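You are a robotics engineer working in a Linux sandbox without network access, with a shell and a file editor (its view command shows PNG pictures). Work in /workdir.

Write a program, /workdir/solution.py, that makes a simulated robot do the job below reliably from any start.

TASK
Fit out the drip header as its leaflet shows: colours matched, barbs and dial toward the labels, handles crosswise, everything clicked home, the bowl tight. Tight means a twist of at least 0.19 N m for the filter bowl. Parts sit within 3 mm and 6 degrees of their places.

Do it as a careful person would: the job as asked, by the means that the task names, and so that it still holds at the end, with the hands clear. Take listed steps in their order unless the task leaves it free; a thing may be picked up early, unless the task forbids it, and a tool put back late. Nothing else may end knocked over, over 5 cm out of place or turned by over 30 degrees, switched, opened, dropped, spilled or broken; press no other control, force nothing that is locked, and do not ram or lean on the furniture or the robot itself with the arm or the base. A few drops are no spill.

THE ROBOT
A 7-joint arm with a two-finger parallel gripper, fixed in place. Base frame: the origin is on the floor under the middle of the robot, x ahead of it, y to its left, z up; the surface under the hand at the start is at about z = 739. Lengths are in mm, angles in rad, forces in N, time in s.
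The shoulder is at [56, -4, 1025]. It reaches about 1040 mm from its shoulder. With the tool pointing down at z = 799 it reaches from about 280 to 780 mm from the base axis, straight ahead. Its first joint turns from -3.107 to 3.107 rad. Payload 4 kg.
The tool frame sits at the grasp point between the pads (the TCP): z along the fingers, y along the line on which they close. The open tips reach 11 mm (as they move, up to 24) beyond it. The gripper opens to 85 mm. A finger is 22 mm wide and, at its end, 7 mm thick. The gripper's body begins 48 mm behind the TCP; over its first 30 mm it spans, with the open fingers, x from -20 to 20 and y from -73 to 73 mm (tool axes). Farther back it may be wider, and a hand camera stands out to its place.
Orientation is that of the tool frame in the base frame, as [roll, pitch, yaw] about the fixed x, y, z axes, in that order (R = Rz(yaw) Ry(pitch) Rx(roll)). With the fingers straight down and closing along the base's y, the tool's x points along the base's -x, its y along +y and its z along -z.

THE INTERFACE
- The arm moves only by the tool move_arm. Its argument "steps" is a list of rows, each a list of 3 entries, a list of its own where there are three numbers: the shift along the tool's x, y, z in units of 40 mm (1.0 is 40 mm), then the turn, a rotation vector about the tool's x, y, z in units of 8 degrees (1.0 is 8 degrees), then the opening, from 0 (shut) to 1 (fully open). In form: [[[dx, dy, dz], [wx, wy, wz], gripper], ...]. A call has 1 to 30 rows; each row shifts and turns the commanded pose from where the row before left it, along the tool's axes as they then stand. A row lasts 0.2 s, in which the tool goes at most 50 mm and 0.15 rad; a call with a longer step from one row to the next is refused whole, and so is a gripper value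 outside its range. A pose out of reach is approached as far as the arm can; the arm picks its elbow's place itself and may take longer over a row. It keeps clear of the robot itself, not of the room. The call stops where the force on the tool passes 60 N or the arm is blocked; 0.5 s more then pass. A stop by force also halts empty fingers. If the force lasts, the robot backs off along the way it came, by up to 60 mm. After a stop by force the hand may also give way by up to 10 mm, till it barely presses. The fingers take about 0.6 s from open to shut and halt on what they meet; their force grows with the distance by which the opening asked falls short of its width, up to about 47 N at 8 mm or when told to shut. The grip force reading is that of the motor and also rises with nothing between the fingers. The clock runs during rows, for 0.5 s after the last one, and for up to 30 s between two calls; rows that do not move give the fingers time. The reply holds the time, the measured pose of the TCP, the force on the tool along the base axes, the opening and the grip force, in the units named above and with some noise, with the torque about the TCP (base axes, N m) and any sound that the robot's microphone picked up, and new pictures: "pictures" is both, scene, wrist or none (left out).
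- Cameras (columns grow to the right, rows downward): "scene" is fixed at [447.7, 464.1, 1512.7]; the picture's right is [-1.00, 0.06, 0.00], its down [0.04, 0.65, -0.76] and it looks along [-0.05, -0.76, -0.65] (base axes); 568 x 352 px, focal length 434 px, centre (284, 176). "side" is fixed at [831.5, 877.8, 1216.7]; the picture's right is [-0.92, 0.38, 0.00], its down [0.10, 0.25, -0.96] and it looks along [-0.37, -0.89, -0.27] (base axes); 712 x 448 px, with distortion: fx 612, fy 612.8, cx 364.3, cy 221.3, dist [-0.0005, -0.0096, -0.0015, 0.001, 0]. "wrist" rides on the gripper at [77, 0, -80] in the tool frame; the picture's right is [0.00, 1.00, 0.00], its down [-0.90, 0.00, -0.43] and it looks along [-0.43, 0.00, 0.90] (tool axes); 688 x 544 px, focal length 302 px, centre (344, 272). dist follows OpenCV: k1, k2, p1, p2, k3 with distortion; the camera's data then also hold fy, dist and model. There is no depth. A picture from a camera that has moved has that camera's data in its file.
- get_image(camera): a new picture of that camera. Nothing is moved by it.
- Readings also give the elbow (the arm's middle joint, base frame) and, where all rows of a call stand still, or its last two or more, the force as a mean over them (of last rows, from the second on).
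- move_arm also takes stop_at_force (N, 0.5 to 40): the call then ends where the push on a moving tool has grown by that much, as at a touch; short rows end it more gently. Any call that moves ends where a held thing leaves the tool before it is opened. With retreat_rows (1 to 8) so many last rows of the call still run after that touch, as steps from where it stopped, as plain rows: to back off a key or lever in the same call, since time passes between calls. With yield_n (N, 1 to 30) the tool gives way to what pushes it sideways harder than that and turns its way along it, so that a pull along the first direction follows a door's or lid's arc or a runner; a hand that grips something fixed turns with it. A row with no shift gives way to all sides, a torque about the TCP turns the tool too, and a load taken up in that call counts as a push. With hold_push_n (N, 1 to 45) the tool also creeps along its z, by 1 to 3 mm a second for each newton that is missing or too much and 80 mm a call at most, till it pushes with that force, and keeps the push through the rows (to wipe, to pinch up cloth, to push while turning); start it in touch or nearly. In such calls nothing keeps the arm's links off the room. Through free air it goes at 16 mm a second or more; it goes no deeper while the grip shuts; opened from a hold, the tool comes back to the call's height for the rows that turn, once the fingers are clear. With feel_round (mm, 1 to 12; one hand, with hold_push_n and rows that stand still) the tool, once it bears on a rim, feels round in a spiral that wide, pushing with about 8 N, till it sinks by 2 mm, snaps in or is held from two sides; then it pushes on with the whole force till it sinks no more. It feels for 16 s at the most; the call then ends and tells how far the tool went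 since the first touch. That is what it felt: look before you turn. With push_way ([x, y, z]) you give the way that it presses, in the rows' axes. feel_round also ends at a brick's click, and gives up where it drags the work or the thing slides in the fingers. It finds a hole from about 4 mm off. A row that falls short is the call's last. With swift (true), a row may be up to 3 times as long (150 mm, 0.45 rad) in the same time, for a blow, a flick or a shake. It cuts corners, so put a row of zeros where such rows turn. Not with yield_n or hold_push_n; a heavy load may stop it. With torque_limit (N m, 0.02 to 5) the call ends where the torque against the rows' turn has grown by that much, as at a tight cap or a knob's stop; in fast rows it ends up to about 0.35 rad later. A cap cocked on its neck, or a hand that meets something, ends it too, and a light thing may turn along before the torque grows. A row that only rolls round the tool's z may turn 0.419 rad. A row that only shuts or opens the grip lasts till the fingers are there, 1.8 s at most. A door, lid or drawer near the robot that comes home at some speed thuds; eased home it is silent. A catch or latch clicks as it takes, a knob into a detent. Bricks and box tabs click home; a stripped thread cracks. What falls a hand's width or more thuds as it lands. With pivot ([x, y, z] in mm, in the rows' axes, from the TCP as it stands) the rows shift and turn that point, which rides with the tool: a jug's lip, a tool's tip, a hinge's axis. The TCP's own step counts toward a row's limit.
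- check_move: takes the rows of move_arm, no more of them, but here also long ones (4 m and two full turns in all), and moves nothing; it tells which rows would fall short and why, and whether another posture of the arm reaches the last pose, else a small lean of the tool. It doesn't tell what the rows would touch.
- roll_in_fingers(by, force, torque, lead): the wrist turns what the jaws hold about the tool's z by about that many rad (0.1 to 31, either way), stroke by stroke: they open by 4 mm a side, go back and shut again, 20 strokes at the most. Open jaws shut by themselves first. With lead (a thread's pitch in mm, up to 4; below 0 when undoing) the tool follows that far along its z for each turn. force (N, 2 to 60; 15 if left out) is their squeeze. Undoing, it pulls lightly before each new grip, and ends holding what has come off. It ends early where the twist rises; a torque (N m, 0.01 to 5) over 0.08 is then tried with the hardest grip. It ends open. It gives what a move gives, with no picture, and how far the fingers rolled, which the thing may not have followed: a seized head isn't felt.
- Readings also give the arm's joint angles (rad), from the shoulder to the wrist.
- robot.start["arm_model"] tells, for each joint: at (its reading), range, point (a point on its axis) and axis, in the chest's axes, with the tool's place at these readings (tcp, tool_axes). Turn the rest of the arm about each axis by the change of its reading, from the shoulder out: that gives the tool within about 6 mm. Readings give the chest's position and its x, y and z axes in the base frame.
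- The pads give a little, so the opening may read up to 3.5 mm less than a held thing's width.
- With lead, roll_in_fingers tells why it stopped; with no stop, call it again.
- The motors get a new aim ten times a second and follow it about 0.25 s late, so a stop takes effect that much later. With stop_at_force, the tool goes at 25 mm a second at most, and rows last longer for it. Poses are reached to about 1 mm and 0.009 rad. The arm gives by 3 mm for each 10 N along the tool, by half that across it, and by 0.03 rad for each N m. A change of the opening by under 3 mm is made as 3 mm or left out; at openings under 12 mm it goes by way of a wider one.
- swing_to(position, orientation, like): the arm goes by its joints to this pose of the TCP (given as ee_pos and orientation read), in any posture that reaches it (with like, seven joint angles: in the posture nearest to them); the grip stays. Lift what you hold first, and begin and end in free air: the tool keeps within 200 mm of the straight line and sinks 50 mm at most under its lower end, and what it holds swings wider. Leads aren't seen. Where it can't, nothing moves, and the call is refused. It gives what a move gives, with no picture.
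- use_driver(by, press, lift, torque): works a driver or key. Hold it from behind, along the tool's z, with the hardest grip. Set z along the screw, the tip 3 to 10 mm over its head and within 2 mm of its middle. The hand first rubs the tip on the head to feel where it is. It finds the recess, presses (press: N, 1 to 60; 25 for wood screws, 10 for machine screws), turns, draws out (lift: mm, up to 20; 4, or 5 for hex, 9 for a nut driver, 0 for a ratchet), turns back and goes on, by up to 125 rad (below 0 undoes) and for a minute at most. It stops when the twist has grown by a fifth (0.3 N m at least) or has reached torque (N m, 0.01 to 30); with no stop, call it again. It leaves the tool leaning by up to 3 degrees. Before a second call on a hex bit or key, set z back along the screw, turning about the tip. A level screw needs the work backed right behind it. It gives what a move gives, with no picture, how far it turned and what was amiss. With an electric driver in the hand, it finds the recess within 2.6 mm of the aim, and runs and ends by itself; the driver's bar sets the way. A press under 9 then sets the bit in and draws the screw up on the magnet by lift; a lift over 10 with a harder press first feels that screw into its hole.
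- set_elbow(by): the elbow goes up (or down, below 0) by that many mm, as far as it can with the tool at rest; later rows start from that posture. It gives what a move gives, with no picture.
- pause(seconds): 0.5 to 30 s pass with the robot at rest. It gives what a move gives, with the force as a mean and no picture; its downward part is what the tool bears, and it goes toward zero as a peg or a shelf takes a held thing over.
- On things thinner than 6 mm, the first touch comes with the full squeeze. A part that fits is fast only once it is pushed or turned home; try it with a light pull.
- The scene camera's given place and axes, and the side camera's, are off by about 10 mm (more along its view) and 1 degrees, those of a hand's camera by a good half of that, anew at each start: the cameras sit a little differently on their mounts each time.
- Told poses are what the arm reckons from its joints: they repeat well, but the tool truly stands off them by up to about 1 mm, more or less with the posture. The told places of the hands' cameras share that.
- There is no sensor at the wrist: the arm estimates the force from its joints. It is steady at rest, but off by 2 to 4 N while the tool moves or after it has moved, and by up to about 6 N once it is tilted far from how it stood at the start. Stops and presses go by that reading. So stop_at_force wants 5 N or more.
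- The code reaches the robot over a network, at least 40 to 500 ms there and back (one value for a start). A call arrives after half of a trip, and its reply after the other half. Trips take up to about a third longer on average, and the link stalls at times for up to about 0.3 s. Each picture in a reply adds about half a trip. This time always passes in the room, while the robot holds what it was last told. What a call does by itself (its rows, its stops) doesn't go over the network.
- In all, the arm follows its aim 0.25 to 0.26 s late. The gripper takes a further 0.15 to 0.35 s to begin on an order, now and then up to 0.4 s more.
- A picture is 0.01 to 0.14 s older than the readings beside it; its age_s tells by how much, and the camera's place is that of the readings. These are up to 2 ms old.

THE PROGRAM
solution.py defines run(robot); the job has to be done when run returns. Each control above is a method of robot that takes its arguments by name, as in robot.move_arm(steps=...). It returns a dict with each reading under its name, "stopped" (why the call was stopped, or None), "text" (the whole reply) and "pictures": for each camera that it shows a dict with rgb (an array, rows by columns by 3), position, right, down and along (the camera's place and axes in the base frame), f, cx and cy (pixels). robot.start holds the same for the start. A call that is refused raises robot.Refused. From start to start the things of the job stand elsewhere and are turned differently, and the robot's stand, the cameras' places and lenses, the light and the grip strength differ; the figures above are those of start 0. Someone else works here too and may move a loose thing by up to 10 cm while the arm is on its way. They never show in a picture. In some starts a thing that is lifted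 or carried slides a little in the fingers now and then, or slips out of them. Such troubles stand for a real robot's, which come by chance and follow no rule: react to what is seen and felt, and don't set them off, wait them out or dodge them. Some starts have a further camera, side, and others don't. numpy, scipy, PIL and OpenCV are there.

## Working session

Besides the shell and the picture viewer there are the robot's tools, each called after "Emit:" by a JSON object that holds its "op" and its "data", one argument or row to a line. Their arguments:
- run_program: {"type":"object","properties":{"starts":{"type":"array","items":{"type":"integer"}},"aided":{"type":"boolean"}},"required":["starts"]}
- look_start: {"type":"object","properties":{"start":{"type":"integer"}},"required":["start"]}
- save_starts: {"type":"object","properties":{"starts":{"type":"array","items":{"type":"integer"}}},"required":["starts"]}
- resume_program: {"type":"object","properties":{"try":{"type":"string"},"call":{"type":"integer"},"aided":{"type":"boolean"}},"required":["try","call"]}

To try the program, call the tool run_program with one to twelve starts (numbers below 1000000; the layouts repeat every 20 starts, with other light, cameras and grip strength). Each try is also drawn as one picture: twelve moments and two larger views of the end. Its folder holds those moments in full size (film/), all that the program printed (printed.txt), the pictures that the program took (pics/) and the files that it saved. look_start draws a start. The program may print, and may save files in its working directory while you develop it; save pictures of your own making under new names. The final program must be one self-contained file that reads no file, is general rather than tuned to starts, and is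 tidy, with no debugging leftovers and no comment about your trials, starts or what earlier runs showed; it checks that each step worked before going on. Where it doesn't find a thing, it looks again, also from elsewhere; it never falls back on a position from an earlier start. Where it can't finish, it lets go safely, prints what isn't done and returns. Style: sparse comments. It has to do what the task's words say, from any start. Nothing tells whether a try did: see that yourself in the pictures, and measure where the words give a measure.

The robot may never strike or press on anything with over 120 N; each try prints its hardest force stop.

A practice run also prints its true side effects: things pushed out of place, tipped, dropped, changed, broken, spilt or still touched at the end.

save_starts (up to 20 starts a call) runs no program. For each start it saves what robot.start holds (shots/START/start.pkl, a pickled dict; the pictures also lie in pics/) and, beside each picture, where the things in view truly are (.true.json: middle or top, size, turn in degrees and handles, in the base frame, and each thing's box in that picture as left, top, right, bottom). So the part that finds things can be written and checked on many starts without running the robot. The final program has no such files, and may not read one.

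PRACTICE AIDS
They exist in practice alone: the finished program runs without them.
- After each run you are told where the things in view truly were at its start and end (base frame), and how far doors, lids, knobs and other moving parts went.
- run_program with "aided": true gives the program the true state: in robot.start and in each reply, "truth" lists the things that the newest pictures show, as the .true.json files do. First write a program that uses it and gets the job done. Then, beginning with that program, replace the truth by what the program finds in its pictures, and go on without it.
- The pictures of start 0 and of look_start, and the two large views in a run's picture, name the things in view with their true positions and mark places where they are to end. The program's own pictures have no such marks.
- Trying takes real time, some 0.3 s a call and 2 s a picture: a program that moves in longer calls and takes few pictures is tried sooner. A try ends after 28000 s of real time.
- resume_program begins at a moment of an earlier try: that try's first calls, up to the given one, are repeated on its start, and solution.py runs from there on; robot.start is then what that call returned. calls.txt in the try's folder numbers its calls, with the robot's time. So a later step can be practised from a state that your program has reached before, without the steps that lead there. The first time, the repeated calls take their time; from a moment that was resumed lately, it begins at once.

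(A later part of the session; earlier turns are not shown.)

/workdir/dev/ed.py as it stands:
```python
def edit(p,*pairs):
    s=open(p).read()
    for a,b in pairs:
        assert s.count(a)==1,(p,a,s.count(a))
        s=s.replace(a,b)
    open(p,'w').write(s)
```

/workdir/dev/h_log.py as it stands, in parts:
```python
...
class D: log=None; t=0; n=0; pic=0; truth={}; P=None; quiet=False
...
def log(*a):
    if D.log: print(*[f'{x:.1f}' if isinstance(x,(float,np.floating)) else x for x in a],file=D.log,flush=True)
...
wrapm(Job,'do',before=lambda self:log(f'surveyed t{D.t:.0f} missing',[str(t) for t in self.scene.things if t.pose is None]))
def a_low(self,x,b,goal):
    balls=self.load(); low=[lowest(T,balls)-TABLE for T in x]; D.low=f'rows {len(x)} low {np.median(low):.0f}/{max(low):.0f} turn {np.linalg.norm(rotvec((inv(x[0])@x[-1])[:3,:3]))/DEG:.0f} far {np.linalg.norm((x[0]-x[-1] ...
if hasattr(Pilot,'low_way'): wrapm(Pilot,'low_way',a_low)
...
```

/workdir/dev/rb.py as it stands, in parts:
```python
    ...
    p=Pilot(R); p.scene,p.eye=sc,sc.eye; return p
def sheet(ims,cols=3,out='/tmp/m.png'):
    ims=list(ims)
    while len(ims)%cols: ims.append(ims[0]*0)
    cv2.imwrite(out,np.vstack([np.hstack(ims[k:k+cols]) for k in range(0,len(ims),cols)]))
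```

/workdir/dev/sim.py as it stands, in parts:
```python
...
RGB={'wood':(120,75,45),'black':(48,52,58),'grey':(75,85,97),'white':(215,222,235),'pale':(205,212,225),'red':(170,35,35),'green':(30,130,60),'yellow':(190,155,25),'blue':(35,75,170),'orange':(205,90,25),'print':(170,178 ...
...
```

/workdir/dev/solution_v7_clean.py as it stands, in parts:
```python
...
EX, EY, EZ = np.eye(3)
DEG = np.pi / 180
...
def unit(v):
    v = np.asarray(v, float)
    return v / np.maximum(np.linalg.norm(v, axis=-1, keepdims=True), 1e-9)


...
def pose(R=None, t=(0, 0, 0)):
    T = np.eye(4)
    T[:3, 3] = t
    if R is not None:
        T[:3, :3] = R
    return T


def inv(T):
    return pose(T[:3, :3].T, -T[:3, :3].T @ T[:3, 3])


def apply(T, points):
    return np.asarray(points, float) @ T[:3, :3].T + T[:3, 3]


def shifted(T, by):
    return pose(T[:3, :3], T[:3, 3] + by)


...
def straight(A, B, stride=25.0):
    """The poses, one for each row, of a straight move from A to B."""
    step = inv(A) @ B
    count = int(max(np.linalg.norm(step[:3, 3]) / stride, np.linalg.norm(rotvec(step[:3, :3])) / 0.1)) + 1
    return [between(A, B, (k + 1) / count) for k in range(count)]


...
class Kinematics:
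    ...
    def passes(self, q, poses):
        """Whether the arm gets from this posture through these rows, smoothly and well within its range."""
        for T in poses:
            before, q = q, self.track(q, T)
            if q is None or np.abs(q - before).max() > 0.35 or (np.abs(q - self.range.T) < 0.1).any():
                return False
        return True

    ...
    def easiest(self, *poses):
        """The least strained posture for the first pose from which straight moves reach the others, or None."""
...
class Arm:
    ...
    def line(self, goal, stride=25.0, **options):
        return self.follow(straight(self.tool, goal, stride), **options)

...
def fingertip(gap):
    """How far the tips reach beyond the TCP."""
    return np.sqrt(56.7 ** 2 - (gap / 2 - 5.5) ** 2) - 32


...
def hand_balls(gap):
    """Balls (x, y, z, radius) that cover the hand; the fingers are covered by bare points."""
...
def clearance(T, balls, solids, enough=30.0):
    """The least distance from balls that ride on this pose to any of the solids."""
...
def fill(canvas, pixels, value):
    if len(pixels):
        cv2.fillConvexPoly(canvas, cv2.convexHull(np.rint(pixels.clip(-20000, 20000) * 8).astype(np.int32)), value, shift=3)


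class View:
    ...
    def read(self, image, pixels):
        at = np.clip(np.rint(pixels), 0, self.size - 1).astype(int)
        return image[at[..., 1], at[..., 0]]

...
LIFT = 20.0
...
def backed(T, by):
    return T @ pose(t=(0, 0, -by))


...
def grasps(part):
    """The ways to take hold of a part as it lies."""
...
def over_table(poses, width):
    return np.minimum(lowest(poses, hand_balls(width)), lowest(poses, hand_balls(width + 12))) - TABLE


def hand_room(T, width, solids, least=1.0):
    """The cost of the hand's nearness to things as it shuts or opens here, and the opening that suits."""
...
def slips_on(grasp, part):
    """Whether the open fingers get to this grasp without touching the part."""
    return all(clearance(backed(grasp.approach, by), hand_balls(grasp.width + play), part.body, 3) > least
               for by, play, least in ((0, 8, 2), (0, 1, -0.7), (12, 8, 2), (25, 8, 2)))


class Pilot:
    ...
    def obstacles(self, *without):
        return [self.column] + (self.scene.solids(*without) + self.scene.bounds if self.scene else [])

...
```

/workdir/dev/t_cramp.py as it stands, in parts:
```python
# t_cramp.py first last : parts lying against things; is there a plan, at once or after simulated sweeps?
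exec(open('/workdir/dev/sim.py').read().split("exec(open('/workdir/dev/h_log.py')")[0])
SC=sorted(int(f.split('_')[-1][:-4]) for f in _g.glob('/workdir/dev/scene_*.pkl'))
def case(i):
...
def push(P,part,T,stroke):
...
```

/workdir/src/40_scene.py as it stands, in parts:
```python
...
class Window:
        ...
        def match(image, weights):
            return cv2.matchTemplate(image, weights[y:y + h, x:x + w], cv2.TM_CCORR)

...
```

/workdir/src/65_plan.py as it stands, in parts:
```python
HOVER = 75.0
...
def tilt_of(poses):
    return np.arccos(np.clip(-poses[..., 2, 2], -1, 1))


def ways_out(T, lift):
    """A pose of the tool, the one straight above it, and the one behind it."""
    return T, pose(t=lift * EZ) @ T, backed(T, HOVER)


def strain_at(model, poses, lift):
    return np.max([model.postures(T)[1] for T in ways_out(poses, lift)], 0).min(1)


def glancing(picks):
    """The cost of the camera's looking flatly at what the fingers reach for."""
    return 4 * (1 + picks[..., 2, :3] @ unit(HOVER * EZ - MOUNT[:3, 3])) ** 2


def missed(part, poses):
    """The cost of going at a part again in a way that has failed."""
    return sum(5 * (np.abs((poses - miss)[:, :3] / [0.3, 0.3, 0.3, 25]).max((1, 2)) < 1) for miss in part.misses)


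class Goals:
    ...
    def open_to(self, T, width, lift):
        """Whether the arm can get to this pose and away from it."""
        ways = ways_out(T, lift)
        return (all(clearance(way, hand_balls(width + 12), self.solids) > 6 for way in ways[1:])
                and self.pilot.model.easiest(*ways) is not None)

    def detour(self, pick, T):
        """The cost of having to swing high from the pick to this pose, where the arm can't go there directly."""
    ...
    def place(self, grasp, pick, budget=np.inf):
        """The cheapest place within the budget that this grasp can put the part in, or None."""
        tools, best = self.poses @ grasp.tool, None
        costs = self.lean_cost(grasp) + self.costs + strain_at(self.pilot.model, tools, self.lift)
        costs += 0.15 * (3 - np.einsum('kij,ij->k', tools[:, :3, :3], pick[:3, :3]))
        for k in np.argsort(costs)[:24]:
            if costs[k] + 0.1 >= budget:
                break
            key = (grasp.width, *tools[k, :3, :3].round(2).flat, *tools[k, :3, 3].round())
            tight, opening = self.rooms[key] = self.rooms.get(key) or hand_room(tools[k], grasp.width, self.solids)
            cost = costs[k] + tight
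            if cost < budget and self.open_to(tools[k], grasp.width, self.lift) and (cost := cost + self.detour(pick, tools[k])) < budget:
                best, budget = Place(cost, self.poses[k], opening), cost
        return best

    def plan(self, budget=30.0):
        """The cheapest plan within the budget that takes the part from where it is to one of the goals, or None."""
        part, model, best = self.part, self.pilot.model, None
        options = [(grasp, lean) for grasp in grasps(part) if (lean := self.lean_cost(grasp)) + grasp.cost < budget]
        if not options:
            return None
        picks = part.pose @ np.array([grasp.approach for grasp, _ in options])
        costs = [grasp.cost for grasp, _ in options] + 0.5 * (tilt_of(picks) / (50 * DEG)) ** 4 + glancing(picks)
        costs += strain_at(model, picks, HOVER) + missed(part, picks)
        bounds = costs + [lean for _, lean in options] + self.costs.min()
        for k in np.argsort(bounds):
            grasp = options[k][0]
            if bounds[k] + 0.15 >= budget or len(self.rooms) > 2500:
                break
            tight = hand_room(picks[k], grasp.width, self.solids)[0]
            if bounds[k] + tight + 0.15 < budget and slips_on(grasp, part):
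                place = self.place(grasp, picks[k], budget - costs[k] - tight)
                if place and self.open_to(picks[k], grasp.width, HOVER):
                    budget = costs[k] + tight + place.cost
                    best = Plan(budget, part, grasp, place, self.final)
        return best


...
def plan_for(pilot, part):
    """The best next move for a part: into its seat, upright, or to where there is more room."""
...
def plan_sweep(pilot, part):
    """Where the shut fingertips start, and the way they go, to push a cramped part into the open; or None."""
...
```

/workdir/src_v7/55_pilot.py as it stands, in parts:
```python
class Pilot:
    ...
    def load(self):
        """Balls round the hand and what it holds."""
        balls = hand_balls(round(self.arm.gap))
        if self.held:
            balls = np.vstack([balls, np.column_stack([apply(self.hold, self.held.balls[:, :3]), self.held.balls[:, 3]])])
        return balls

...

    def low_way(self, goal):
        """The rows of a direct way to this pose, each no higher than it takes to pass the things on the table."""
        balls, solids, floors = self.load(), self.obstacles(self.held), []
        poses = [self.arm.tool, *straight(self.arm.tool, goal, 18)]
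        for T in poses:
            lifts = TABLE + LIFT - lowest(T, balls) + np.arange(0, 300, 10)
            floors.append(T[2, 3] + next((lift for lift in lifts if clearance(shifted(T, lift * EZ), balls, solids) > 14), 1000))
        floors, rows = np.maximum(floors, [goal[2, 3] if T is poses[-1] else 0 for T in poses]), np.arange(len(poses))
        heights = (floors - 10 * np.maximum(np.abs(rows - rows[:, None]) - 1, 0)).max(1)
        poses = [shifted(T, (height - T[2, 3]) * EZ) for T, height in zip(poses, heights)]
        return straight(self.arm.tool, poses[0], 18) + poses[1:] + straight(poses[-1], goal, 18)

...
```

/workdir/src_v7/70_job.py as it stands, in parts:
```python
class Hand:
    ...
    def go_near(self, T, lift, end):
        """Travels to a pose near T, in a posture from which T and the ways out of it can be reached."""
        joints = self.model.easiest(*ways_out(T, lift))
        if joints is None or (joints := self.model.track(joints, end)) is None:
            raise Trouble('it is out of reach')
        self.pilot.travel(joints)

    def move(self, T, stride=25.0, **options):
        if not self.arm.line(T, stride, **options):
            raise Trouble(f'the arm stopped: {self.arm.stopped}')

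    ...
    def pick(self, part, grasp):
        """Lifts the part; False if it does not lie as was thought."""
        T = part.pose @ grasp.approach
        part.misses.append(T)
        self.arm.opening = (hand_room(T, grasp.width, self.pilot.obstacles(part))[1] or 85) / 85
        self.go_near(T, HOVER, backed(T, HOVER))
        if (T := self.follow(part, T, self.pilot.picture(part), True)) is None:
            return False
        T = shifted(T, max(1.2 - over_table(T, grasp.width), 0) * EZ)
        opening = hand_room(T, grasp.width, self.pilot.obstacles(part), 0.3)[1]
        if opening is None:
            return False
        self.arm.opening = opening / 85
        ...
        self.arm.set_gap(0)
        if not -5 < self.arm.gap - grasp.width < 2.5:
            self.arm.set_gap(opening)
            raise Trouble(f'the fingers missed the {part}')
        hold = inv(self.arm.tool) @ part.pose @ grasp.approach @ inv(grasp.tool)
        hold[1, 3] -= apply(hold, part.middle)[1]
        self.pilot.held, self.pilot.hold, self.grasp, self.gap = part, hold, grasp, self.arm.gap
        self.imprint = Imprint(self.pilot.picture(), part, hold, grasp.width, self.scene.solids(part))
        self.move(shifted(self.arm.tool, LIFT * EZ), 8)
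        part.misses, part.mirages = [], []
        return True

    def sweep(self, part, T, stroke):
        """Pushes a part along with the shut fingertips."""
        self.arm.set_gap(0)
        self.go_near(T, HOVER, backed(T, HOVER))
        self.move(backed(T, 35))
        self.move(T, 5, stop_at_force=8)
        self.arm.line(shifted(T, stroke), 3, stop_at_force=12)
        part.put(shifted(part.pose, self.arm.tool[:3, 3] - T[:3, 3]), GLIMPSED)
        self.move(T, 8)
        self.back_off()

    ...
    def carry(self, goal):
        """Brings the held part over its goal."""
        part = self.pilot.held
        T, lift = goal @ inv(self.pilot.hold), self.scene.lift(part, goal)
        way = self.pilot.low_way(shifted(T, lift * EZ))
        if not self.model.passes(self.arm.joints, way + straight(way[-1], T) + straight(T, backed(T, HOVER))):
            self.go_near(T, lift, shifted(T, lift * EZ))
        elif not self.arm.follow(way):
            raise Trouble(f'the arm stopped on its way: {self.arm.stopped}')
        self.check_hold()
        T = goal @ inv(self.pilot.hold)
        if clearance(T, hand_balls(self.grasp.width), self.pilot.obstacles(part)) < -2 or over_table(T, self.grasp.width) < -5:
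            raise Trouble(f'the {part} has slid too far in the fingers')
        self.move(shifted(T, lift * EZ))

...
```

```bash
cd /workdir; cat > /tmp/z.py <<'E'
import sys
ids=sys.argv[1:]
__name__='x'
exec(open('/workdir/dev/t_cramp.py').read())
ims=[]
for i in map(int,ids):
    n,P,part=case(i); H=inv(P.scene.header); t=time.process_time(); s=plan_sweep(P,part)
    print('==',i,part,apply(H,part.last),'x',(H@part.pose)[:3,0],'z',(H@part.pose)[:3,2],'cpu',round(time.process_time()-t))
    im=np.full((400,400,3),200,np.uint8); c=apply(H,part.last); px=lambda p:(apply(H,p)[...,:2]-c[:2])*[2.2,-2.2]+200
    for so in sorted(P.obstacles(),key=lambda s:s.corners[:,2].max()): fill(im,px(so.corners),RGB[so.colour][::-1])
    cv2.line(im,(200,200),tuple(px(P.model.shoulder).astype(int)),(255,255,255)); cv2.putText(im,str(i),(5,20),0,.7,(0,0,255),2)
    ims.append(im)
    if not s: continue
    T,st=s; print(' tool z',(H@T)[:3,2],'y',(H@T)[:3,1],'stroke',st@P.scene.header[:3,:3])
    print(' ',np.array([clearance(shifted(T,unit(st)*k),hand_balls(0),part.solids,5) for k in range(0,24,2)]))
    tips=[(x,y,fingertip(0)) for x,y in ((-11,-7),(11,-7),(11,7),(-11,7))]
    for U in (T,shifted(T,st)): cv2.polylines(im,[px(apply(U,tips)).astype(np.int32)],True,(255,0,255),1)
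    U=push(P,part,T,st); print(' went',np.linalg.norm((U-T)[:3,3]))
    for so in part.solids: cv2.polylines(im,[cv2.convexHull(px(so.corners).astype(np.int32))],True,(255,255,0),1)
while len(ims)%4: ims.append(ims[0]*0)
cv2.imwrite('/tmp/m.png',np.vstack([np.hstack(ims[k:k+4]) for k in range(0,len(ims),4)]))
E
OMP_NUM_THREADS=1 python3 /tmp/z.py 16 39 55 59 99 104 124 177 195 68 86 73
```

```text
== 16 yellow handle [382.22 -17.99   8.04] x [-0.64 -0.75  0.19] z [-0.76  0.65  0.  ] cpu 4
 tool z [-0.3   0.   -0.96] y [ 0.96 -0.   -0.3 ] stroke [18.7  69.53  0.  ]
  [ 1.82  1.02  0.24 -1.53 -3.31 -4.69 -5.3  -5.3  -5.3  -5.3  -5.3  -5.76]
 went 4.684821765157096
== 39 green handle [279.99 -32.56  22.85] x [-0.8   0.57 -0.19] z [0.58 0.81 0.  ] cpu 14
 tool z [-0.4   0.4  -0.83] y [-0.92 -0.17  0.36] stroke [-69.57 -18.56   0.  ]
  [ 1.97  0.72 -0.53 -1.78 -3.03 -4.28 -4.96 -4.97 -4.97 -4.65 -3.8  -4.29]
 went 71.36713676760453
== 55 spine [-72.5  -29.34   7.72] x [1.   0.03 0.  ] z [ 0.03 -1.    0.  ] cpu 5
== 59 blue handle [275.71 -39.05  22.85] x [-0.47 -0.86 -0.19] z [-0.88  0.48  0.  ] cpu 8
 tool z [ 0.4   0.4  -0.83] y [-0.89  0.39 -0.24] stroke [ 62.3 -36.1   0. ]
  [ 2.3   0.3  -0.21 -1.28 -3.28 -3.64 -3.62 -3.6  -3.58 -3.75 -3.73 -3.71]
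 went 21.314117223627882
== 99 green handle [305.28 -29.14  23.5 ] x [0.99 0.17 0.  ] z [ 0. -0. -1.] cpu 16
== 104 spine [12.5  53.78  7.48] x [-0.09 -1.    0.  ] z [-1.    0.09  0.  ] cpu 9
== 124 spine [-78.32 -14.95   7.47] x [-1.   -0.01  0.  ] z [-0.01  1.    0.  ] cpu 0
== 177 green handle [163.66 -32.1   22.85] x [ 0.93 -0.31 -0.19] z [-0.31 -0.95  0.  ] cpu 11
 tool z [-0.4   0.4  -0.83] y [-0.92 -0.17  0.36] stroke [ 69.54 -18.68   0.  ]
  [ 1.55 -0.01 -0.13 -1.69 -3.65 -4.01 -4.01 -4.9  -5.41 -5.41 -5.41 -5.41]
 went 3.074278462844207
== 195 red cartridge [225.49  55.66   7.05] x [ 0.55 -0.83  0.  ] z [-0.83 -0.55  0.  ] cpu 6
== 68 green handle [245.62  50.07   8.42] x [-1.   -0.03  0.  ] z [-0.  0. -1.] cpu 10
 tool z [-0.   -0.3  -0.96] y [ 0.97 -0.24  0.07] stroke [-69.52  18.72   0.  ]
  [ 1.54 -0.37 -2.28 -2.91 -3.26 -3.74 -4.24 -4.45 -4.24 -4.03 -4.39 -4.19]
 went 71.5040275611879
== 86 blue handle [319.8  -28.06  22.85] x [-0.94 -0.29  0.19] z [-0.3   0.95  0.  ] cpu 9
 tool z [-0.4   0.4  -0.83] y [-0.92 -0.17  0.36] stroke [72.    0.02  0.  ]
  [ 2.01  0.13 -0.81 -2.3  -4.01 -4.01 -4.43 -5.15 -5.41 -5.41 -5.41 -5.41]
 went 70.93430855594774
== 73 green handle [244.5  -38.38  22.85] x [-0.33  0.93  0.19] z [0.94 0.33 0.  ] cpu 12
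 tool z [-0.4   0.4  -0.83] y [-0.89 -0.39  0.24] stroke [-62.36 -35.98   0.  ]
  [ 1.9  -0.07 -0.49 -1.83 -3.79 -3.7  -3.56 -3.32 -3.94 -3.8  -3.66 -3.53]
 went 7.375332053115778
```

View /tmp/m.png

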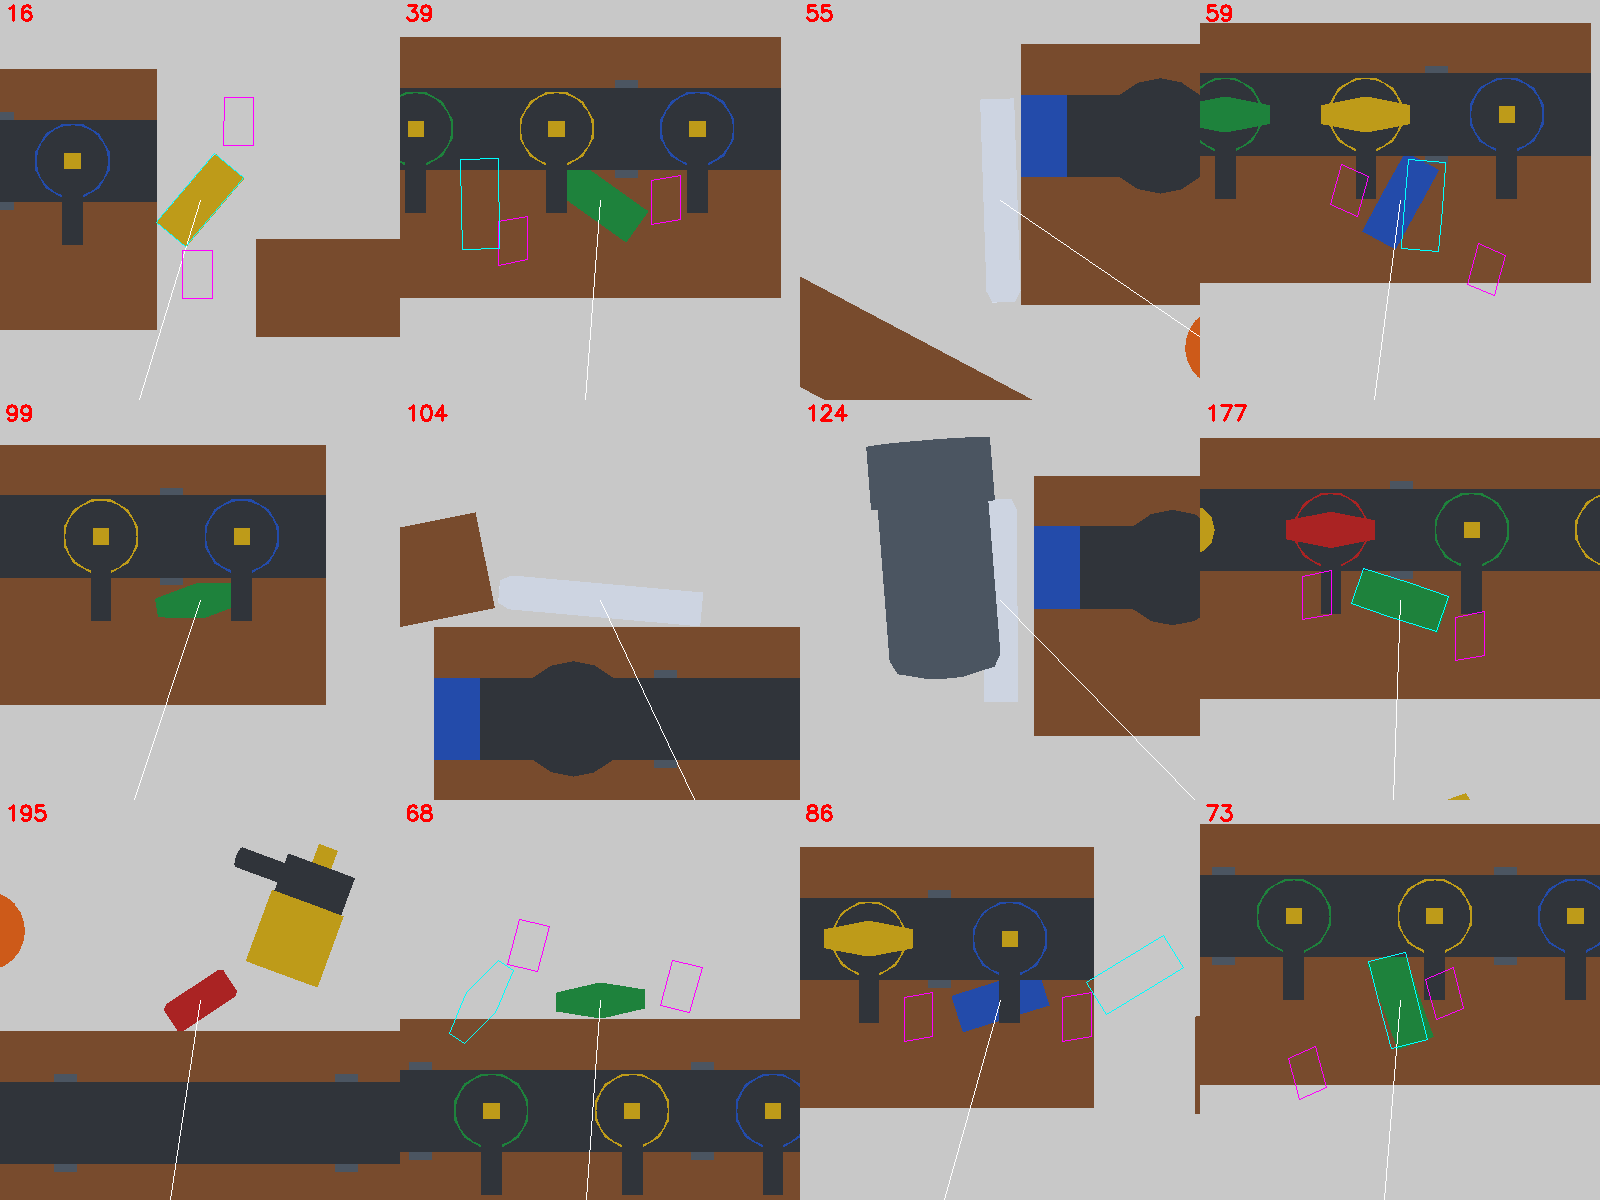

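```bash
cd /workdir; cat > /tmp/y.py <<'E'
import sys
ids=sys.argv[1:]
__name__='x'
exec(open('/workdir/dev/t_cramp.py').read())
for i in map(int,ids):
    n,P,part=case(i); H=inv(P.scene.header); solids=P.obstacles(part)
    pl=plan_for(P,part)
    print('==',i,part,apply(H,part.last),pl and (round(pl.cost,1),pl.grasp.width))
    rows=[]
    for g in grasps(part):
        pk=part.pose@g.approach
        c=min(clearance(pk,hand_balls(g.width),solids,10),clearance(pk,hand_balls(g.width+5),solids,10),3*over_table(pk,g.width))
        if c>-1.5: rows.append((c,g,pk))
    out=[]
    for c,g,pk in rows:
        x=[g.width,c,tilt_of(pk)/DEG,g.cost,float(glancing(pk)),float(strain_at(P.model,pk[None],HOVER)[0]),float(hand_room(pk,g.width,solids)[0]),50*(not slips_on(g,part)),50*(min(clearance(w,hand_balls(g.width+12),solids) for w in ways_out(pk,HOVER)[1:])<6)]
        out.append((sum(min(v,50) for v in x[3:]),x))
    for s,x in sorted(out)[:4]: print('   ',np.array(x))
E
OMP_NUM_THREADS=1 python3 /tmp/y.py 16 39 59 177 195 86 73 62 99 68
```

```text
== 16 yellow handle [382.22 -17.99   8.04] None
    [40.    1.55 52.5   3.79  0.04  0.23  2.79  0.    0.  ]
    [17.   -0.22 33.5   2.85  0.    0.22   inf  0.    0.  ]
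    [17.   -1.18 33.5   2.88  0.    0.23   inf  0.    0.  ]
    [40.    0.04 52.5   3.15  0.04  0.23   inf  0.    0.  ]
== 39 green handle [279.99 -32.56  22.85] None
== 59 blue handle [275.71 -39.05  22.85] None
    [17.    1.23 26.    2.67  0.    0.36  2.99  0.   50.  ]
    [17.    3.4  41.    4.75  0.    0.35  1.01  0.   50.  ]
    [17.    2.89 41.    4.88  0.    0.37  1.    0.   50.  ]
    [17.    2.53 48.5   4.17  0.02  0.75  1.48  0.   50.  ]
== 177 green handle [163.66 -32.1   22.85] None
    [40.    1.79 22.5   3.44  0.    0.9   1.9   0.   50.  ]
    [40.    1.49 22.5   2.77  0.    0.87  2.88  0.   50.  ]
    [40.    1.79 22.5   3.44  0.47  0.86  1.9   0.   50.  ]
    [40.    1.49 22.5   2.77  0.47  0.83  2.88  0.   50.  ]
== 195 red cartridge [225.49  55.66   7.05] None
    [14.   -1.16 22.5   1.52  0.    0.14   inf  0.    0.  ]
    [14.   -1.12 15.    1.72  0.    0.13   inf  0.    0.  ]
    [14.   -1.47 30.    1.78  0.    0.14   inf  0.    0.  ]
    [14.    0.39 15.    1.83  0.07  0.02   inf  0.    0.  ]
== 86 blue handle [319.8  -28.06  22.85] None
    [40.   -1.36 15.    2.67  0.    0.3    inf  0.    0.  ]
    [40.   -0.6  15.    2.86  0.    0.29   inf  0.    0.  ]
    [40.   -1.36 15.    2.67  0.25  0.27   inf  0.    0.  ]
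    [40.   -0.6  15.    2.86  0.25  0.26   inf  0.    0.  ]
== 73 green handle [244.5  -38.38  22.85] None
    [17.    1.23 26.    2.67  0.    0.32  2.88  0.   50.  ]
    [17.    1.5  11.    3.56  0.01  0.04  2.3   0.   50.  ]
    [17.    1.5  11.    3.56  0.17  0.15  2.3   0.   50.  ]
    [17.    1.23 26.    2.67  0.61  0.3   2.88  0.   50.  ]
== 62 blue handle [352.31 -37.28  22.85] None
    [17.    2.46 18.5   2.53  0.    0.47  1.25  0.   50.  ]
    [17.    2.46 18.5   2.53  0.34  0.42  1.25  0.   50.  ]
    [17.    1.5  11.    3.56  0.01  0.12  2.3   0.   50.  ]
    [17.    1.5  11.    3.56  0.17  0.23  2.3   0.   50.  ]
== 99 green handle [305.28 -29.14  23.5 ] None
    [40.   -0.78 30.    2.37  0.    0.25   inf  0.   50.  ]
    [40.   -0.01 30.    2.54  0.    0.25   inf  0.   50.  ]
    [40.   -0.56 30.    2.84  0.    0.26   inf  0.   50.  ]
    [40.   -0.78 30.    2.37  0.8   0.26   inf  0.   50.  ]
== 68 green handle [245.62  50.07   8.42] None
    [40.   -1.41 15.    2.84  0.25  0.     inf  0.    0.  ]
    [40.   -1.03 15.    2.93  0.25  0.     inf  0.    0.  ]
    [40.   -1.41 15.    2.84  0.    0.54   inf  0.    0.  ]
    [40.   -1.03 15.    2.93  0.    0.53   inf  0.    0.  ]
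```

```bash
cd /workdir; for r in 013 021 022 026 027; do for f in runs/${r}_start*/log.txt; do awk -v f=$f '/held thing left|slipped out/ && !/TROUBLE.*left/ {d=1; line=$0} d && /STUDY/ {match(line,/foot \[[^]]*\]/); print substr(f,6,12), substr(line,RSTART,RLENGTH), "=>", $0; d=0}' $f; done; done | sed -E 's/pic[0-9-]+ t[0-9]+ cpu[0-9]+//; s/rv\[[^]]*\]//; s/\[err.*//' | cut -c1-150
```

```text
013_start55/ foot [ 344.5 -212.4   86.6] =>   STUDY red tap  0.84>0.84 [ 401.  -154.2   16.3]  up-0.01 apart 89 
013_start55/ foot [440.6 136.5  79.5] =>   STUDY yellow tap  0.86>0.86 [362.7 252.6  16.7]  up-0.01 apart 149 
013_start55/ foot [ 479.7 -103.7   92.9] =>   STUDY blue tap  0.13>0.81 [ 403.4 -168.8   48.7]  up-0.73 apart 110 
021_start60/ foot [ 60.1 -96.2 127.1] =>   STUDY disc pack  0.89>0.89 [ 137.6 -177.4   16.4]  up0.00 apart 114 
021_start62/ foot [ 580.4 -181.4   74.8] =>   STUDY green tap  0.83>0.83 [ 597.  -172.    -0.3]  up1.00 apart 36 
021_start64/ foot [466.7  40.9  98.6] =>   STUDY yellow cartridge  0.95>0.95 [502.3  38.3   6.8]  up-0.01 apart 36 
021_start64/ foot [353.4  95.6 107.8] =>   STUDY yellow tap  0.84>0.84 [344.5  96.6  16.9]  up0.00 apart 77 
022_start67/ foot [ 484.8 -225.5   74.5] =>   STUDY blue cartridge  0.93>0.93 [ 472.4 -263.3    7.2]  up-0.01 apart 40 
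022_start67/ foot [284.3 117.6  92.2] =>   STUDY red tap  0.84>0.84 [200.6 116.9  17. ]  up-0.00 apart 183 
022_start67/ foot [474.9  57.4  97.4] =>   STUDY yellow tap  0.85>0.85 [499.2  56.   16.2]  up0.02 apart 25 
022_start67/ foot [ -49.4 -181.1   74.4] =>   STUDY bowl  0.87>0.87 [  -7.3 -164.6   29.1]  up-0.04 apart 173 
022_start68/ foot [420.9 176.9  90.5] =>   STUDY green tap  0.75>0.76 [314.6  83.2  16.1]  up0.01 apart 145 
022_start69/ foot [626.6 -61.   35.8] =>   STUDY green tap  0.77>0.77 [618.1 -59.8  16.2]  up0.01 apart 9 
026_start86/ foot [517.4  56.9  85.3] =>   STUDY green tap  0.82>0.82 [524.9  53.6  16.8]  up0.01 apart 8 
026_start86/ foot [ 114.3 -179.7   75.4] =>   STUDY red handle  0.95>0.95 [  65.  -255.3    6.3]  up0.07 apart 91 
026_start88/ foot [154.1  98.5  83.4] =>   STUDY red tap  0.69>0.69 [195.3 122.4  17.7]  up0.02 apart 103 
026_start88/ foot [102.6 -99.2  76.8] =>   STUDY disc pack  0.90>0.90 [  99.1 -141.9   17.9]  up-0.01 apart 110 
026_start89/ foot [510.2  14.   76. ] =>   STUDY yellow cartridge  0.94>0.94 [525.8  53.5   7.4]  up-0.01 apart 43 
026_start89/ foot [625.5 -60.2  36.5] =>   STUDY green tap  0.77>0.77 [618.2 -59.5  16.6]  up-0.00 apart 8 
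026_start89/ foot [ 407.3 -215.8   77.1] =>   STUDY yellow tap  0.88>0.88 [ 190.5 -191.3   17.8]  up-0.02 apart 232 
026_start89/ foot [-238.    99.3   83. ] =>   STUDY bowl  -0.58>0.26 LOST 
026_start90/ foot [639.3 150.4  80.5] =>   STUDY green tap  0.85>0.85 [613.1  83.   17.8]  up-0.02 apart 90 
026_start93/ foot [459.1  68.   82. ] =>   STUDY green cartridge  0.91>0.91 [499.2  59.9   7.2]  up0.01 apart 42 
026_start96/ foot [325.7 177.7  75.3] =>   STUDY yellow cartridge  0.93>0.93 [325.2 178.   -0. ]  up1.00 apart 1 
026_start96/ foot [ 248.9 -175.    89.6] =>   STUDY blue tap  0.85>0.85 [ 228.  -137.9   17.1]  up0.00 apart 43 
027_start107 foot [289.5 122.4  31.8] =>   STUDY red tap  0.85>0.85 [223.8 146.5  16.9]  up-0.02 apart 107 
027_start107 foot [518.3  18.2  49.1] =>   STUDY green tap  0.82>0.82 [524.   61.7  17.4]  up0.00 apart 44 
027_start107 foot [-47.1  75.6  95.7] =>   STUDY disc pack  0.95>0.95 [-141.1   90.7   16.6]  up0.01 apart 97 
027_start97/ foot [340.  235.  237.4] =>   STUDY yellow cartridge  0.93>0.93 [318. 216.   7.]  up-0.01 apart 66 
```

```bash
cd /workdir; python3 - <<'E'
import re,glob,collections
import numpy as np
d=collections.defaultdict(list)
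for f in glob.glob('runs/027_start*/log.txt'):
    cur=None
    for l in open(f):
        if m:=re.match(r'  plan (?:\w+ )?(\w+) ([Fs])[\d.]+',l): cur=(m[1],m[2])
        if m:=re.match(r'  way rows (\d+) low (\d+)/(\d+) turn (\d+) far (\d+)',l): d[cur].append(tuple(map(int,m.groups())))
for k,v in sorted(d.items()):
    v=np.array(v); print(k,len(v),'rows',np.median(v[:,0]),'median h',sorted(v[:,1].tolist())[::max(1,len(v)//10)],'max h',sorted(v[:,2].tolist())[::max(1,len(v)//10)])
E
grep -B6 -A3 "low 596" runs/027_start*/log.txt | cut -c1-200
```

```text
('bowl', 'F') 11 rows 18.0 median h [100, 120, 125, 125, 130, 130, 135, 135, 135, 135, 135] max h [175, 175, 175, 175, 175, 175, 175, 175, 175, 175, 175]
('bowl', 's') 11 rows 22.0 median h [22, 22, 22, 22, 22, 22, 23, 23, 24, 31, 45] max h [24, 24, 25, 25, 26, 27, 30, 40, 78, 88, 93]
('cartridge', 'F') 48 rows 19.0 median h [29, 40, 45, 50, 50, 70, 75, 75, 80, 80, 90, 90] max h [108, 108, 108, 108, 108, 108, 108, 108, 108, 109, 109, 109]
('cartridge', 's') 2 rows 22.5 median h [30, 40] max h [40, 50]
('gauge', 's') 19 rows 19.0 median h [20, 20, 20, 20, 20, 30, 32, 41, 41, 47, 47, 56, 62, 64, 65, 79, 85, 91, 107] max h [20, 20, 20, 20, 20, 30, 81, 107, 107, 107, 107, 107, 107, 107, 108, 108, 113, 120, 122]
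('handle', 'F') 46 rows 19.0 median h [71, 81, 100, 105, 106, 110, 115, 120, 120, 125, 130, 140] max h [149, 161, 161, 161, 161, 161, 161, 161, 161, 161, 161, 161]
('handle', 's') 5 rows 14.0 median h [20, 20, 20, 21, 21] max h [20, 20, 20, 22, 22]
('pack', 'F') 12 rows 18.0 median h [115, 120, 120, 120, 120, 120, 125, 130, 135, 135, 140, 150] max h [175, 175, 175, 175, 175, 175, 175, 175, 175, 175, 175, 175]
('pack', 's') 1 rows 20.0 median h [37] max h [42]
('spine', 'F') 11 rows 15.0 median h [50, 55, 55, 55, 55, 70, 70, 70, 70, 75, 85] max h [108, 108, 108, 108, 108, 108, 108, 108, 108, 108, 108]
('tap', 'F') 46 rows 23.0 median h [20, 40, 40, 40, 50, 50, 60, 70, 75, 80, 85, 110] max h [110, 116, 116, 116, 116, 116, 116, 116, 116, 116, 116, 116]
('tap', 's') 53 rows 20.0 median h [20, 21, 21, 21, 21, 21, 21, 22, 30, 32, 40] max h [20, 22, 22, 23, 23, 23, 23, 40, 41, 41, 42]
runs/027_start106/log.txt-  -> green cartridge home True fitted True
runs/027_start106/log.txt-## yellow cartridge c143 t277 pic30 cpu42
runs/027_start106/log.txt-  plan yellow cartridge F1.7 0/0 w14 tcp[ 0.   0.  45.9] open32 up1.00 cpu1.2
runs/027_start106/log.txt-  hover pic31 moved [ 0.5 -0.4  0. ] apart 0.7 score 0.82  
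runs/027_start106/log.txt-  down pic32 moved [-0.1  0.2 -0. ] apart 0.2 score 0.81  
runs/027_start106/log.txt-  picked gap 14.0 edges 244
runs/027_start106/log.txt:  way rows 120 low 596/1019 turn 11 far 468
runs/027_start106/log.txt-  HIGH yellow cartridge
runs/027_start106/log.txt-  hold pic34  
runs/027_start106/log.txt-    c161 t305 ('stop_at_force', 16) foot [259.8   0.5  65. ] F [-1. -1.  0.] gap 14.0 stopped in row 13: the force on the tool changed by as much as was asked; the commanded 
```

```bash
cd /workdir; cat dev/h_drop.py dev/h_short.py dev/h_run.py dev/build.py
```

```text
N=int(os.getcwd().split('start')[-1].split('_')[0]); RNG=np.random.default_rng(N); DROPPED=set()
def do(self):
    log(f'surveyed t{D.t:.0f} missing',[str(t) for t in self.scene.things if t.pose is None])
    cols=COLOURS[N%3:N%3+(1 if N%2 else 2)]; rest=(Spine,Pack,Bowl) if N%2 else (Gauge,)
    for thing in self.scene.things:
        with contextlib.suppress(Trouble): find(self.pilot,thing)
    for _, parts in itertools.groupby(self.scene.parts, type):
        self.fit([p for p in parts if p.colour in cols or isinstance(p,rest)])
Job.do=do
TRIES=9
_carry=Hand.carry
def carry(self,goal):
    p=self.pilot.held
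    if p in DROPPED or (not self.scene.in_seat(p,goal) and RNG.random()<.6): return _carry(self,goal)
    DROPPED.add(p); mode=RNG.choice(3,p=[.3,.55,.15])
    if mode: _carry(self,goal)
    for k in range(20*(mode==1)):
        T=shifted(self.arm.tool,10*EZ+level(RNG.uniform(0,6.3))*RNG.uniform(12,70))
        if all(clearance(between(self.arm.tool,T,s),self.pilot.load(),self.pilot.obstacles(p))>8 for s in (.5,1)): self.move(T); break
    log('  INJECTED drop mode',mode,rel(self.arm.tool@self.pilot.hold))
    self.arm.set_gap(min(self.grasp.width+15,85)); self.arm.set_gap(0)
    raise Trouble('practice drop')
Hand.carry=carry
def do(self):
    log(f'surveyed t{D.t:.0f} missing',[str(t) for t in self.scene.things if t.pose is None])
    n=int(os.getcwd().split('start')[-1].split('_')[0]); cols=COLOURS[n%3:n%3+2]
    for _, parts in itertools.groupby(self.scene.parts, type):
        self.fit([p for p in parts if p.colour in cols or p.colour not in COLOURS])
Job.do=do
TRIES=6
_run=run
def run(robot):
    D.log=open('log.txt','a')
    _run(Spy(robot))
    log(f'END t{D.t:.0f} cpu{time.process_time():.0f} calls{D.n} pics{D.pic}',[str(p) for p in D.P.scene.parts if not p.fitted])
import sys,glob
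# build.py [harness.py ...] : concatenates src into solution.py
s=''.join(open(f).read() for f in sorted(glob.glob('/workdir/src/*.py')))
for h in sys.argv[1:]: s+='\n\n'+open(h).read()
open('/workdir/solution.py','w').write(s)
```

```bash
cd /workdir; python3 - <<'E'
import sys; sys.path.insert(0,'dev')
from ed import edit
edit('src/65_plan.py',
('''def missed(part, poses):''','''def overhung(T, width, solids, lift=HOVER):
    """Whether something is in the way of the hand straight above this pose."""
    return clearance(shifted(T, lift * EZ), hand_balls(width + 12), solids) <= 6


def drawn_out(T, by=HOVER):
    """The pose to which the hand takes a part backward from under an overhang."""
    return shifted(backed(T, by), 3 * EZ)


def missed(part, poses):'''),
('''        ways = ways_out(T, lift)
        return (all(clearance(way, hand_balls(width + 12), self.solids) > 6 for way in ways[1:])
                and self.pilot.model.easiest(*ways) is not None)
''','''        return (clearance(backed(T, HOVER), hand_balls(width + 12), self.solids) > 6
                and self.pilot.model.easiest(*ways_out(T, lift)) is not None)

    def lift_cost(self, pick, width):
        if not overhung(pick, width, self.solids):
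            return 0.0
        ways = [drawn_out(pick, by) @ inv(pick) @ self.part.pose for by in (10, 25, 50, HOVER)]
        free = all(clearance(T, self.part.balls, self.solids) > 0 for T in ways) and not overhung(drawn_out(pick), width, self.solids)
        return 4.0 if free else np.inf
'''),
('''            if cost < budget and self.open_to(tools[k], grasp.width, self.lift) and (cost := cost + self.detour(pick, tools[k])) < budget:
''','''            if (cost < budget and not overhung(tools[k], grasp.width, self.solids, self.lift)
                    and self.open_to(tools[k], grasp.width, self.lift) and (cost := cost + self.detour(pick, tools[k])) < budget):
'''),
('''            if bounds[k] + tight + 0.15 < budget and slips_on(grasp, part):
''','''            tight += self.lift_cost(picks[k], grasp.width) if bounds[k] + tight < budget else 0
            if bounds[k] + tight + 0.15 < budget and slips_on(grasp, part):
'''))
edit('src/70_job.py',
('''        self.move(shifted(self.arm.tool, LIFT * EZ), 8)
''','''        T = self.arm.tool
        self.move(drawn_out(T) if backward else shifted(T, LIFT * EZ), 8)
'''),
('''        part.misses.append(T)
        self.arm.opening''','''        backward = overhung(T, grasp.width, self.pilot.obstacles(part))
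        part.misses.append(T)
        self.arm.opening'''),
('''        """Pushes a part along with the shut fingertips."""
''','''        """Pushes a part along with the shut fingertips."""
        part.misses.append(T)
'''),
('''        way = self.pilot.low_way(shifted(T, lift * EZ))
        if not self.model.passes(self.arm.joints, way + straight(way[-1], T) + straight(T, backed(T, HOVER))):
            self.go_near(T, lift, shifted(T, lift * EZ))
''','''        ways = (self.pilot.low_way(shifted(T, lift * EZ), bow) for bow in (0, 0.2, -0.2))
        onward = straight(shifted(T, lift * EZ), T) + straight(T, backed(T, HOVER))
        if not (way := next((way for way in ways if self.model.passes(self.arm.joints, way + onward)), None)):
            self.go_near(T, lift, shifted(T, lift * EZ))
'''))
edit('src/55_pilot.py',
('''    def low_way(self, goal):
        """The rows of a direct way to this pose, each no higher than it takes to pass the things on the table."""
        balls, solids, floors = self.load(), self.obstacles(self.held), []
        poses = [self.arm.tool, *straight(self.arm.tool, goal, 18)]
''','''    def low_way(self, goal, bow):
        """The rows of a way to this pose, bowed aside by a share of its length, each just high enough to pass everything."""
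        balls, solids, floors = self.load(), self.obstacles(self.held), []
        poses, aside = [self.arm.tool, *straight(self.arm.tool, goal, 18)], bow * np.cross(EZ, (goal - self.arm.tool)[:3, 3])
        poses = [shifted(T, aside * np.sin(angle)) for T, angle in zip(poses, np.linspace(0, np.pi, len(poses)))]
'''))
edit('dev/h_log.py',("def a_low(self,x,b,goal):","def a_low(self,x,b,goal,bow):"),("log('  way',D.low)","log('  way',D.low,f'BOW {bow}' if bow else '')"))
E
grep -n "misses" src/*.py | cut -c1-170
export OMP_NUM_THREADS=1; A=$(cat /tmp/hard.txt); (timeout 570 python3 dev/t_cramp.py - 59 62 73 177 16 39 86 68 88 70 92 > /tmp/c_b0.txt 2>&1 &) ; timeout 570 python3 dev/sim.py -t 0 5 6 10 13 2>&1 | cut -c1-600; cat /tmp/c_b0.txt
```

```text
src/35_parts.py:43:        self.misses = []  # the tool's poses that failed to lift it
src/60_survey.py:73:    missed = sum(np.linalg.norm(miss[:3, 3] - thing.last) < thing.radius + 25 for miss in thing.misses)
src/60_survey.py:92:            thing.mirages, thing.misses = [], []
src/65_plan.py:40:    return sum(5 * (np.abs((poses - miss)[:, :3] / [0.3, 0.3, 0.3, 25]).max((1, 2)) < 1) for miss in part.misses)
src/70_job.py:37:        part.misses.append(T)
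src/70_job.py:63:        part.misses, part.mirages = [], []
src/70_job.py:68:        part.misses.append(T)
== 0 t1267 cpu99 pics170 ok {'the arm stopped on its way: the held thing left the tool': 1, 'pressed': 10, 'update': 2, 'STUDY': 4, 'not picked': 1, 'HIGH blue tap': 1, 'SLID': 2} ['MOVED blue cartridge', 'MOVED green tap', 'MOVED gauge', 'SLID green handle', 'DROPPED bowl']
== 5 t1357 cpu106 pics179 ok {'red handle s10.4 45/45': 1, 'the arm stopped on its way: the held thing left the tool': 1, 'it has slipped out of the fingers': 1, 'pressed': 10, 'not picked': 1, 'STUDY': 3, 'HIGH gauge': 1, 'SLID': 3} ['MOVED green cartridge', 'DROPPED red tap', 'DROPPED red handle', 'SLID gauge', 'SLID bowl']
== 6 t1175 cpu108 pics156 ok {'not picked': 2, 'STUDY': 3, 'SLID': 2, 'pressed': 10, 'update': 1, 'HIGH blue tap': 1} ['MOVED red cartridge', 'MOVED blue tap', 'MOVED gauge']
== 10 t1145 cpu99 pics155 ok {'update': 2, 'STUDY': 2, 'pressed': 10, 'EDGE': 1} ['MOVED green cartridge', 'MOVED blue tap']
== 13 t1330 cpu111 pics179 ok {'blue handle none': 1, 'it has slipped out of the fingers': 1, 'not picked': 1, 'STUDY': 3, 'SLID': 5, 'pressed': 10, 'update': 1} ['MOVED red cartridge', 'MOVED yellow cartridge', 'DROPPED red handle', 'hand hits red tap | -2.0 t 716', 'SLID bowl']
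59 ok  36 blue handle [276. -39.  23.] r536 plan17 cpu1
62 ok  39 blue handle [352. -37.  23.] r429 plan15 cpu1
73 ok  27 green handle [245. -38.  23.] r484 plan17 cpu1
177 ok  24 green handle [164. -32.  23.] r420 plan15 cpu1
16 BAD 35 yellow handle [382. -18.   8.] r455 sweep72:0 sweep72:0 sweep72:0 sweep72:0 sweep72:0 sweep72:0 sweep72:0 cpu31
39 BAD 37 green handle [280. -33.  23.] r422 sweep72:55 sweep72:22 sweep36:20 sweep72:25 sweep36:20 sweep72:22 sweep36:21 cpu74
86 ok  6 blue handle [320. -28.  23.] r442 sweep72:64 plan12 cpu12
68 BAD 14 green handle [246.  50.   8.] r572 sweep72:54 sweep72:35 sweep72:31 sweep72:36 sweep72:26 sweep72:26 sweep72:37 cpu59
88 ok  13 blue cartridge [320. -30.  22.] r473 sweep72:58 plan9 cpu12
70 ok  22 blue tap [439. -18.  17.] r576 sweep72:42 plan8 cpu9
92 ok  23 blue handle [448. -94.   8.] r558 sweep72:32 plan9 cpu10
```

```bash
cd /workdir; grep -n -B22 -A22 "hand hits red tap | -2" /tmp/sim_13.txt | cut -c1-190; grep -h "BOW" /tmp/sim_{0,5,6,10,13}.txt | head -20
```

```text
222-    c391 t668 ('stop_at_force', 8) foot [324.   -0.   59.9] F [0 0 0] gap 32.8 
223-  in foot 60.0
224-    c392 t670 ('hold_push_n', 5) foot [324.   -0.   59.9] F [0 0 0] gap 32.8 
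225-  let go -0.1
226-  measure pic89 0.94 [324.   -0.   59.9] rv[-0.   0.1 -0. ] [err [0. 0. 0.] true [324.  -10.7  90.4] yaw 0 tilt 0]
227-## blue tap c399 t679 pic89 cpu475
228-   ! hand hits blue tap | -1.3 t 686
229-    c403 t686 ('stop_at_force', 7) tcp [324.    0.  135.3] F [0 0 0] gap 14.0 
230-    c404 t688 ('hold_push_n', 30) tcp [324.    0.  134.3] F [0 0 0] gap 14.0 heard: snap
231-    c405 t690 ('hold_push_n', 5) tcp [324.    0.  134.3] F [0 0 0] gap 14.0 
232-  pressed foot 59.0 click True
233-  measure pic91 0.88 [323.9   0.1  59.4] rv[ 0.1 -0.1  0.3] [err [-0.1  0.1  0.6] true [324.  -10.7  89.4] yaw 0 tilt 0]
234-  -> blue tap home True fitted True
235-## red handle c409 t694 pic91 cpu477
236-  plan red handle F3.5 15/15 w40 tcp[ 0.   3.1 28.4] open58 up1.00 cpu0.3
237-  hover pic92 moved [ 0.3 -0.1 -0. ] apart 0.3 score 0.94 [err [ 0.3 -0.1  0. ] true [576.1 192.3   8.4] yaw 174 tilt 0] 
238-  down pic93 moved [-0.2  0.   0. ] apart 0.3 score 0.94 [err [ 0. -0.  0.] true [576.1 192.3   8.4] yaw 174 tilt 0] 
239-  picked gap 38.8 edges 214
240-  way rows 30 low 55/161 turn 6 far 484 
241-  hold pic95  [err [ 0. -0.  0.] true [132.2  -0.2 169.5] yaw -180 tilt 0]
242-   ! DROPPED red handle
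243-    c421 t714 ('stop_at_force', 12) foot [132.   -0.1 130. ] F [0 0 0] gap 0 
244:   ! hand hits red tap | -2.0 t 716
245-  TROUBLE Trouble: it has slipped out of the fingers @ ['new', 'advance', 'carry_out', 'enter', 'lower']
246-  let go -3.0
247-## green handle c424 t720 pic95 cpu478
248-  STUDY red handle pic96-98 t736 cpu2 0.97>0.97 [ 72.4 -96.8   7.8] rv[ 91.    6.1 -11.6] up-0.02 apart 176 [err [-0.  -0.  -0.1] true [  71.9 -105.3    7.7] yaw -4 tilt 90]
249-  plan green handle F1.8 0/0 w16 tcp[ 0.  0. 31.] open34 up1.00 cpu0.2
250-  hover pic99 moved [-0.   0.8 -0. ] apart 0.8 score 0.94 [err [ 0.3  0.  -0. ] true [ 599.3 -233.     8.4] yaw -175 tilt 0] 
251-  down pic100 moved [-0.4 -0.  -0. ] apart 0.4 score 0.94 [err [-0.1  0.  -0. ] true [ 599.3 -233.     8.4] yaw -175 tilt 0] 
252-  picked gap 14.8 edges 296
253-  way rows 30 low 75/161 turn 5 far 466 
254-  hold pic102  [err [-0.1 -0.  -0. ] true [196.1   0.  169.5] yaw -180 tilt 0]
255-    c443 t762 ('stop_at_force', 8) foot [196.  -0. 112.] F [0 0 0] gap 14.8 
256-  in foot 112.1
257-    c444 t764 ('hold_push_n', 20) foot [196.  -0. 112.] F [0 0 0] gap 14.8 
258-    c445 t766 ('hold_push_n', 30) foot [196.   -0.  110.9] F [0 0 0] gap 14.8 heard: snap
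259-    c446 t768 ('hold_push_n', 5) foot [196.   -0.  110.9] F [0 0 0] gap 14.8 
260-  let go -0.1
261-  measure pic105 0.91 [196.    0.  110.7] rv[  -0.    -0.  -179.7] [err [ 0.   0.  -0.2] true [196.   -0.  119.4] yaw -180 tilt 0]
262-  -> green handle home True fitted True
263-## yellow handle c453 t775 pic105 cpu481
264-  plan yellow handle F2.2 0/0 w16 tcp[ 0.   0.  28.9] open34 up1.00 cpu0.2
265-  hover pic106 moved [-0.1  0.3  0. ] apart 0.4 score 0.93 [err [-0.1  0.3  0. ] true [ 350.5 -207.8    8.4] yaw 94 tilt 0] 
266-  down pic107 moved [ 0.1 -0.5  0. ] apart 0.5 score 0.94 [err [ 0.  -0.2  0. ] true [ 350.5 -207.8    8.4] yaw 94 tilt 0] 
  way rows 18 low 21/23 turn 89 far 25 BOW 0.2
  way rows 18 low 21/23 turn 89 far 25 BOW -0.2
  way rows 19 low 67/107 turn 94 far 202 BOW 0.2
  way rows 19 low 47/107 turn 94 far 202 BOW -0.2
  way rows 118 low 544/1020 turn 9 far 195 BOW 0.2
  way rows 118 low 544/1020 turn 9 far 195 BOW -0.2
```

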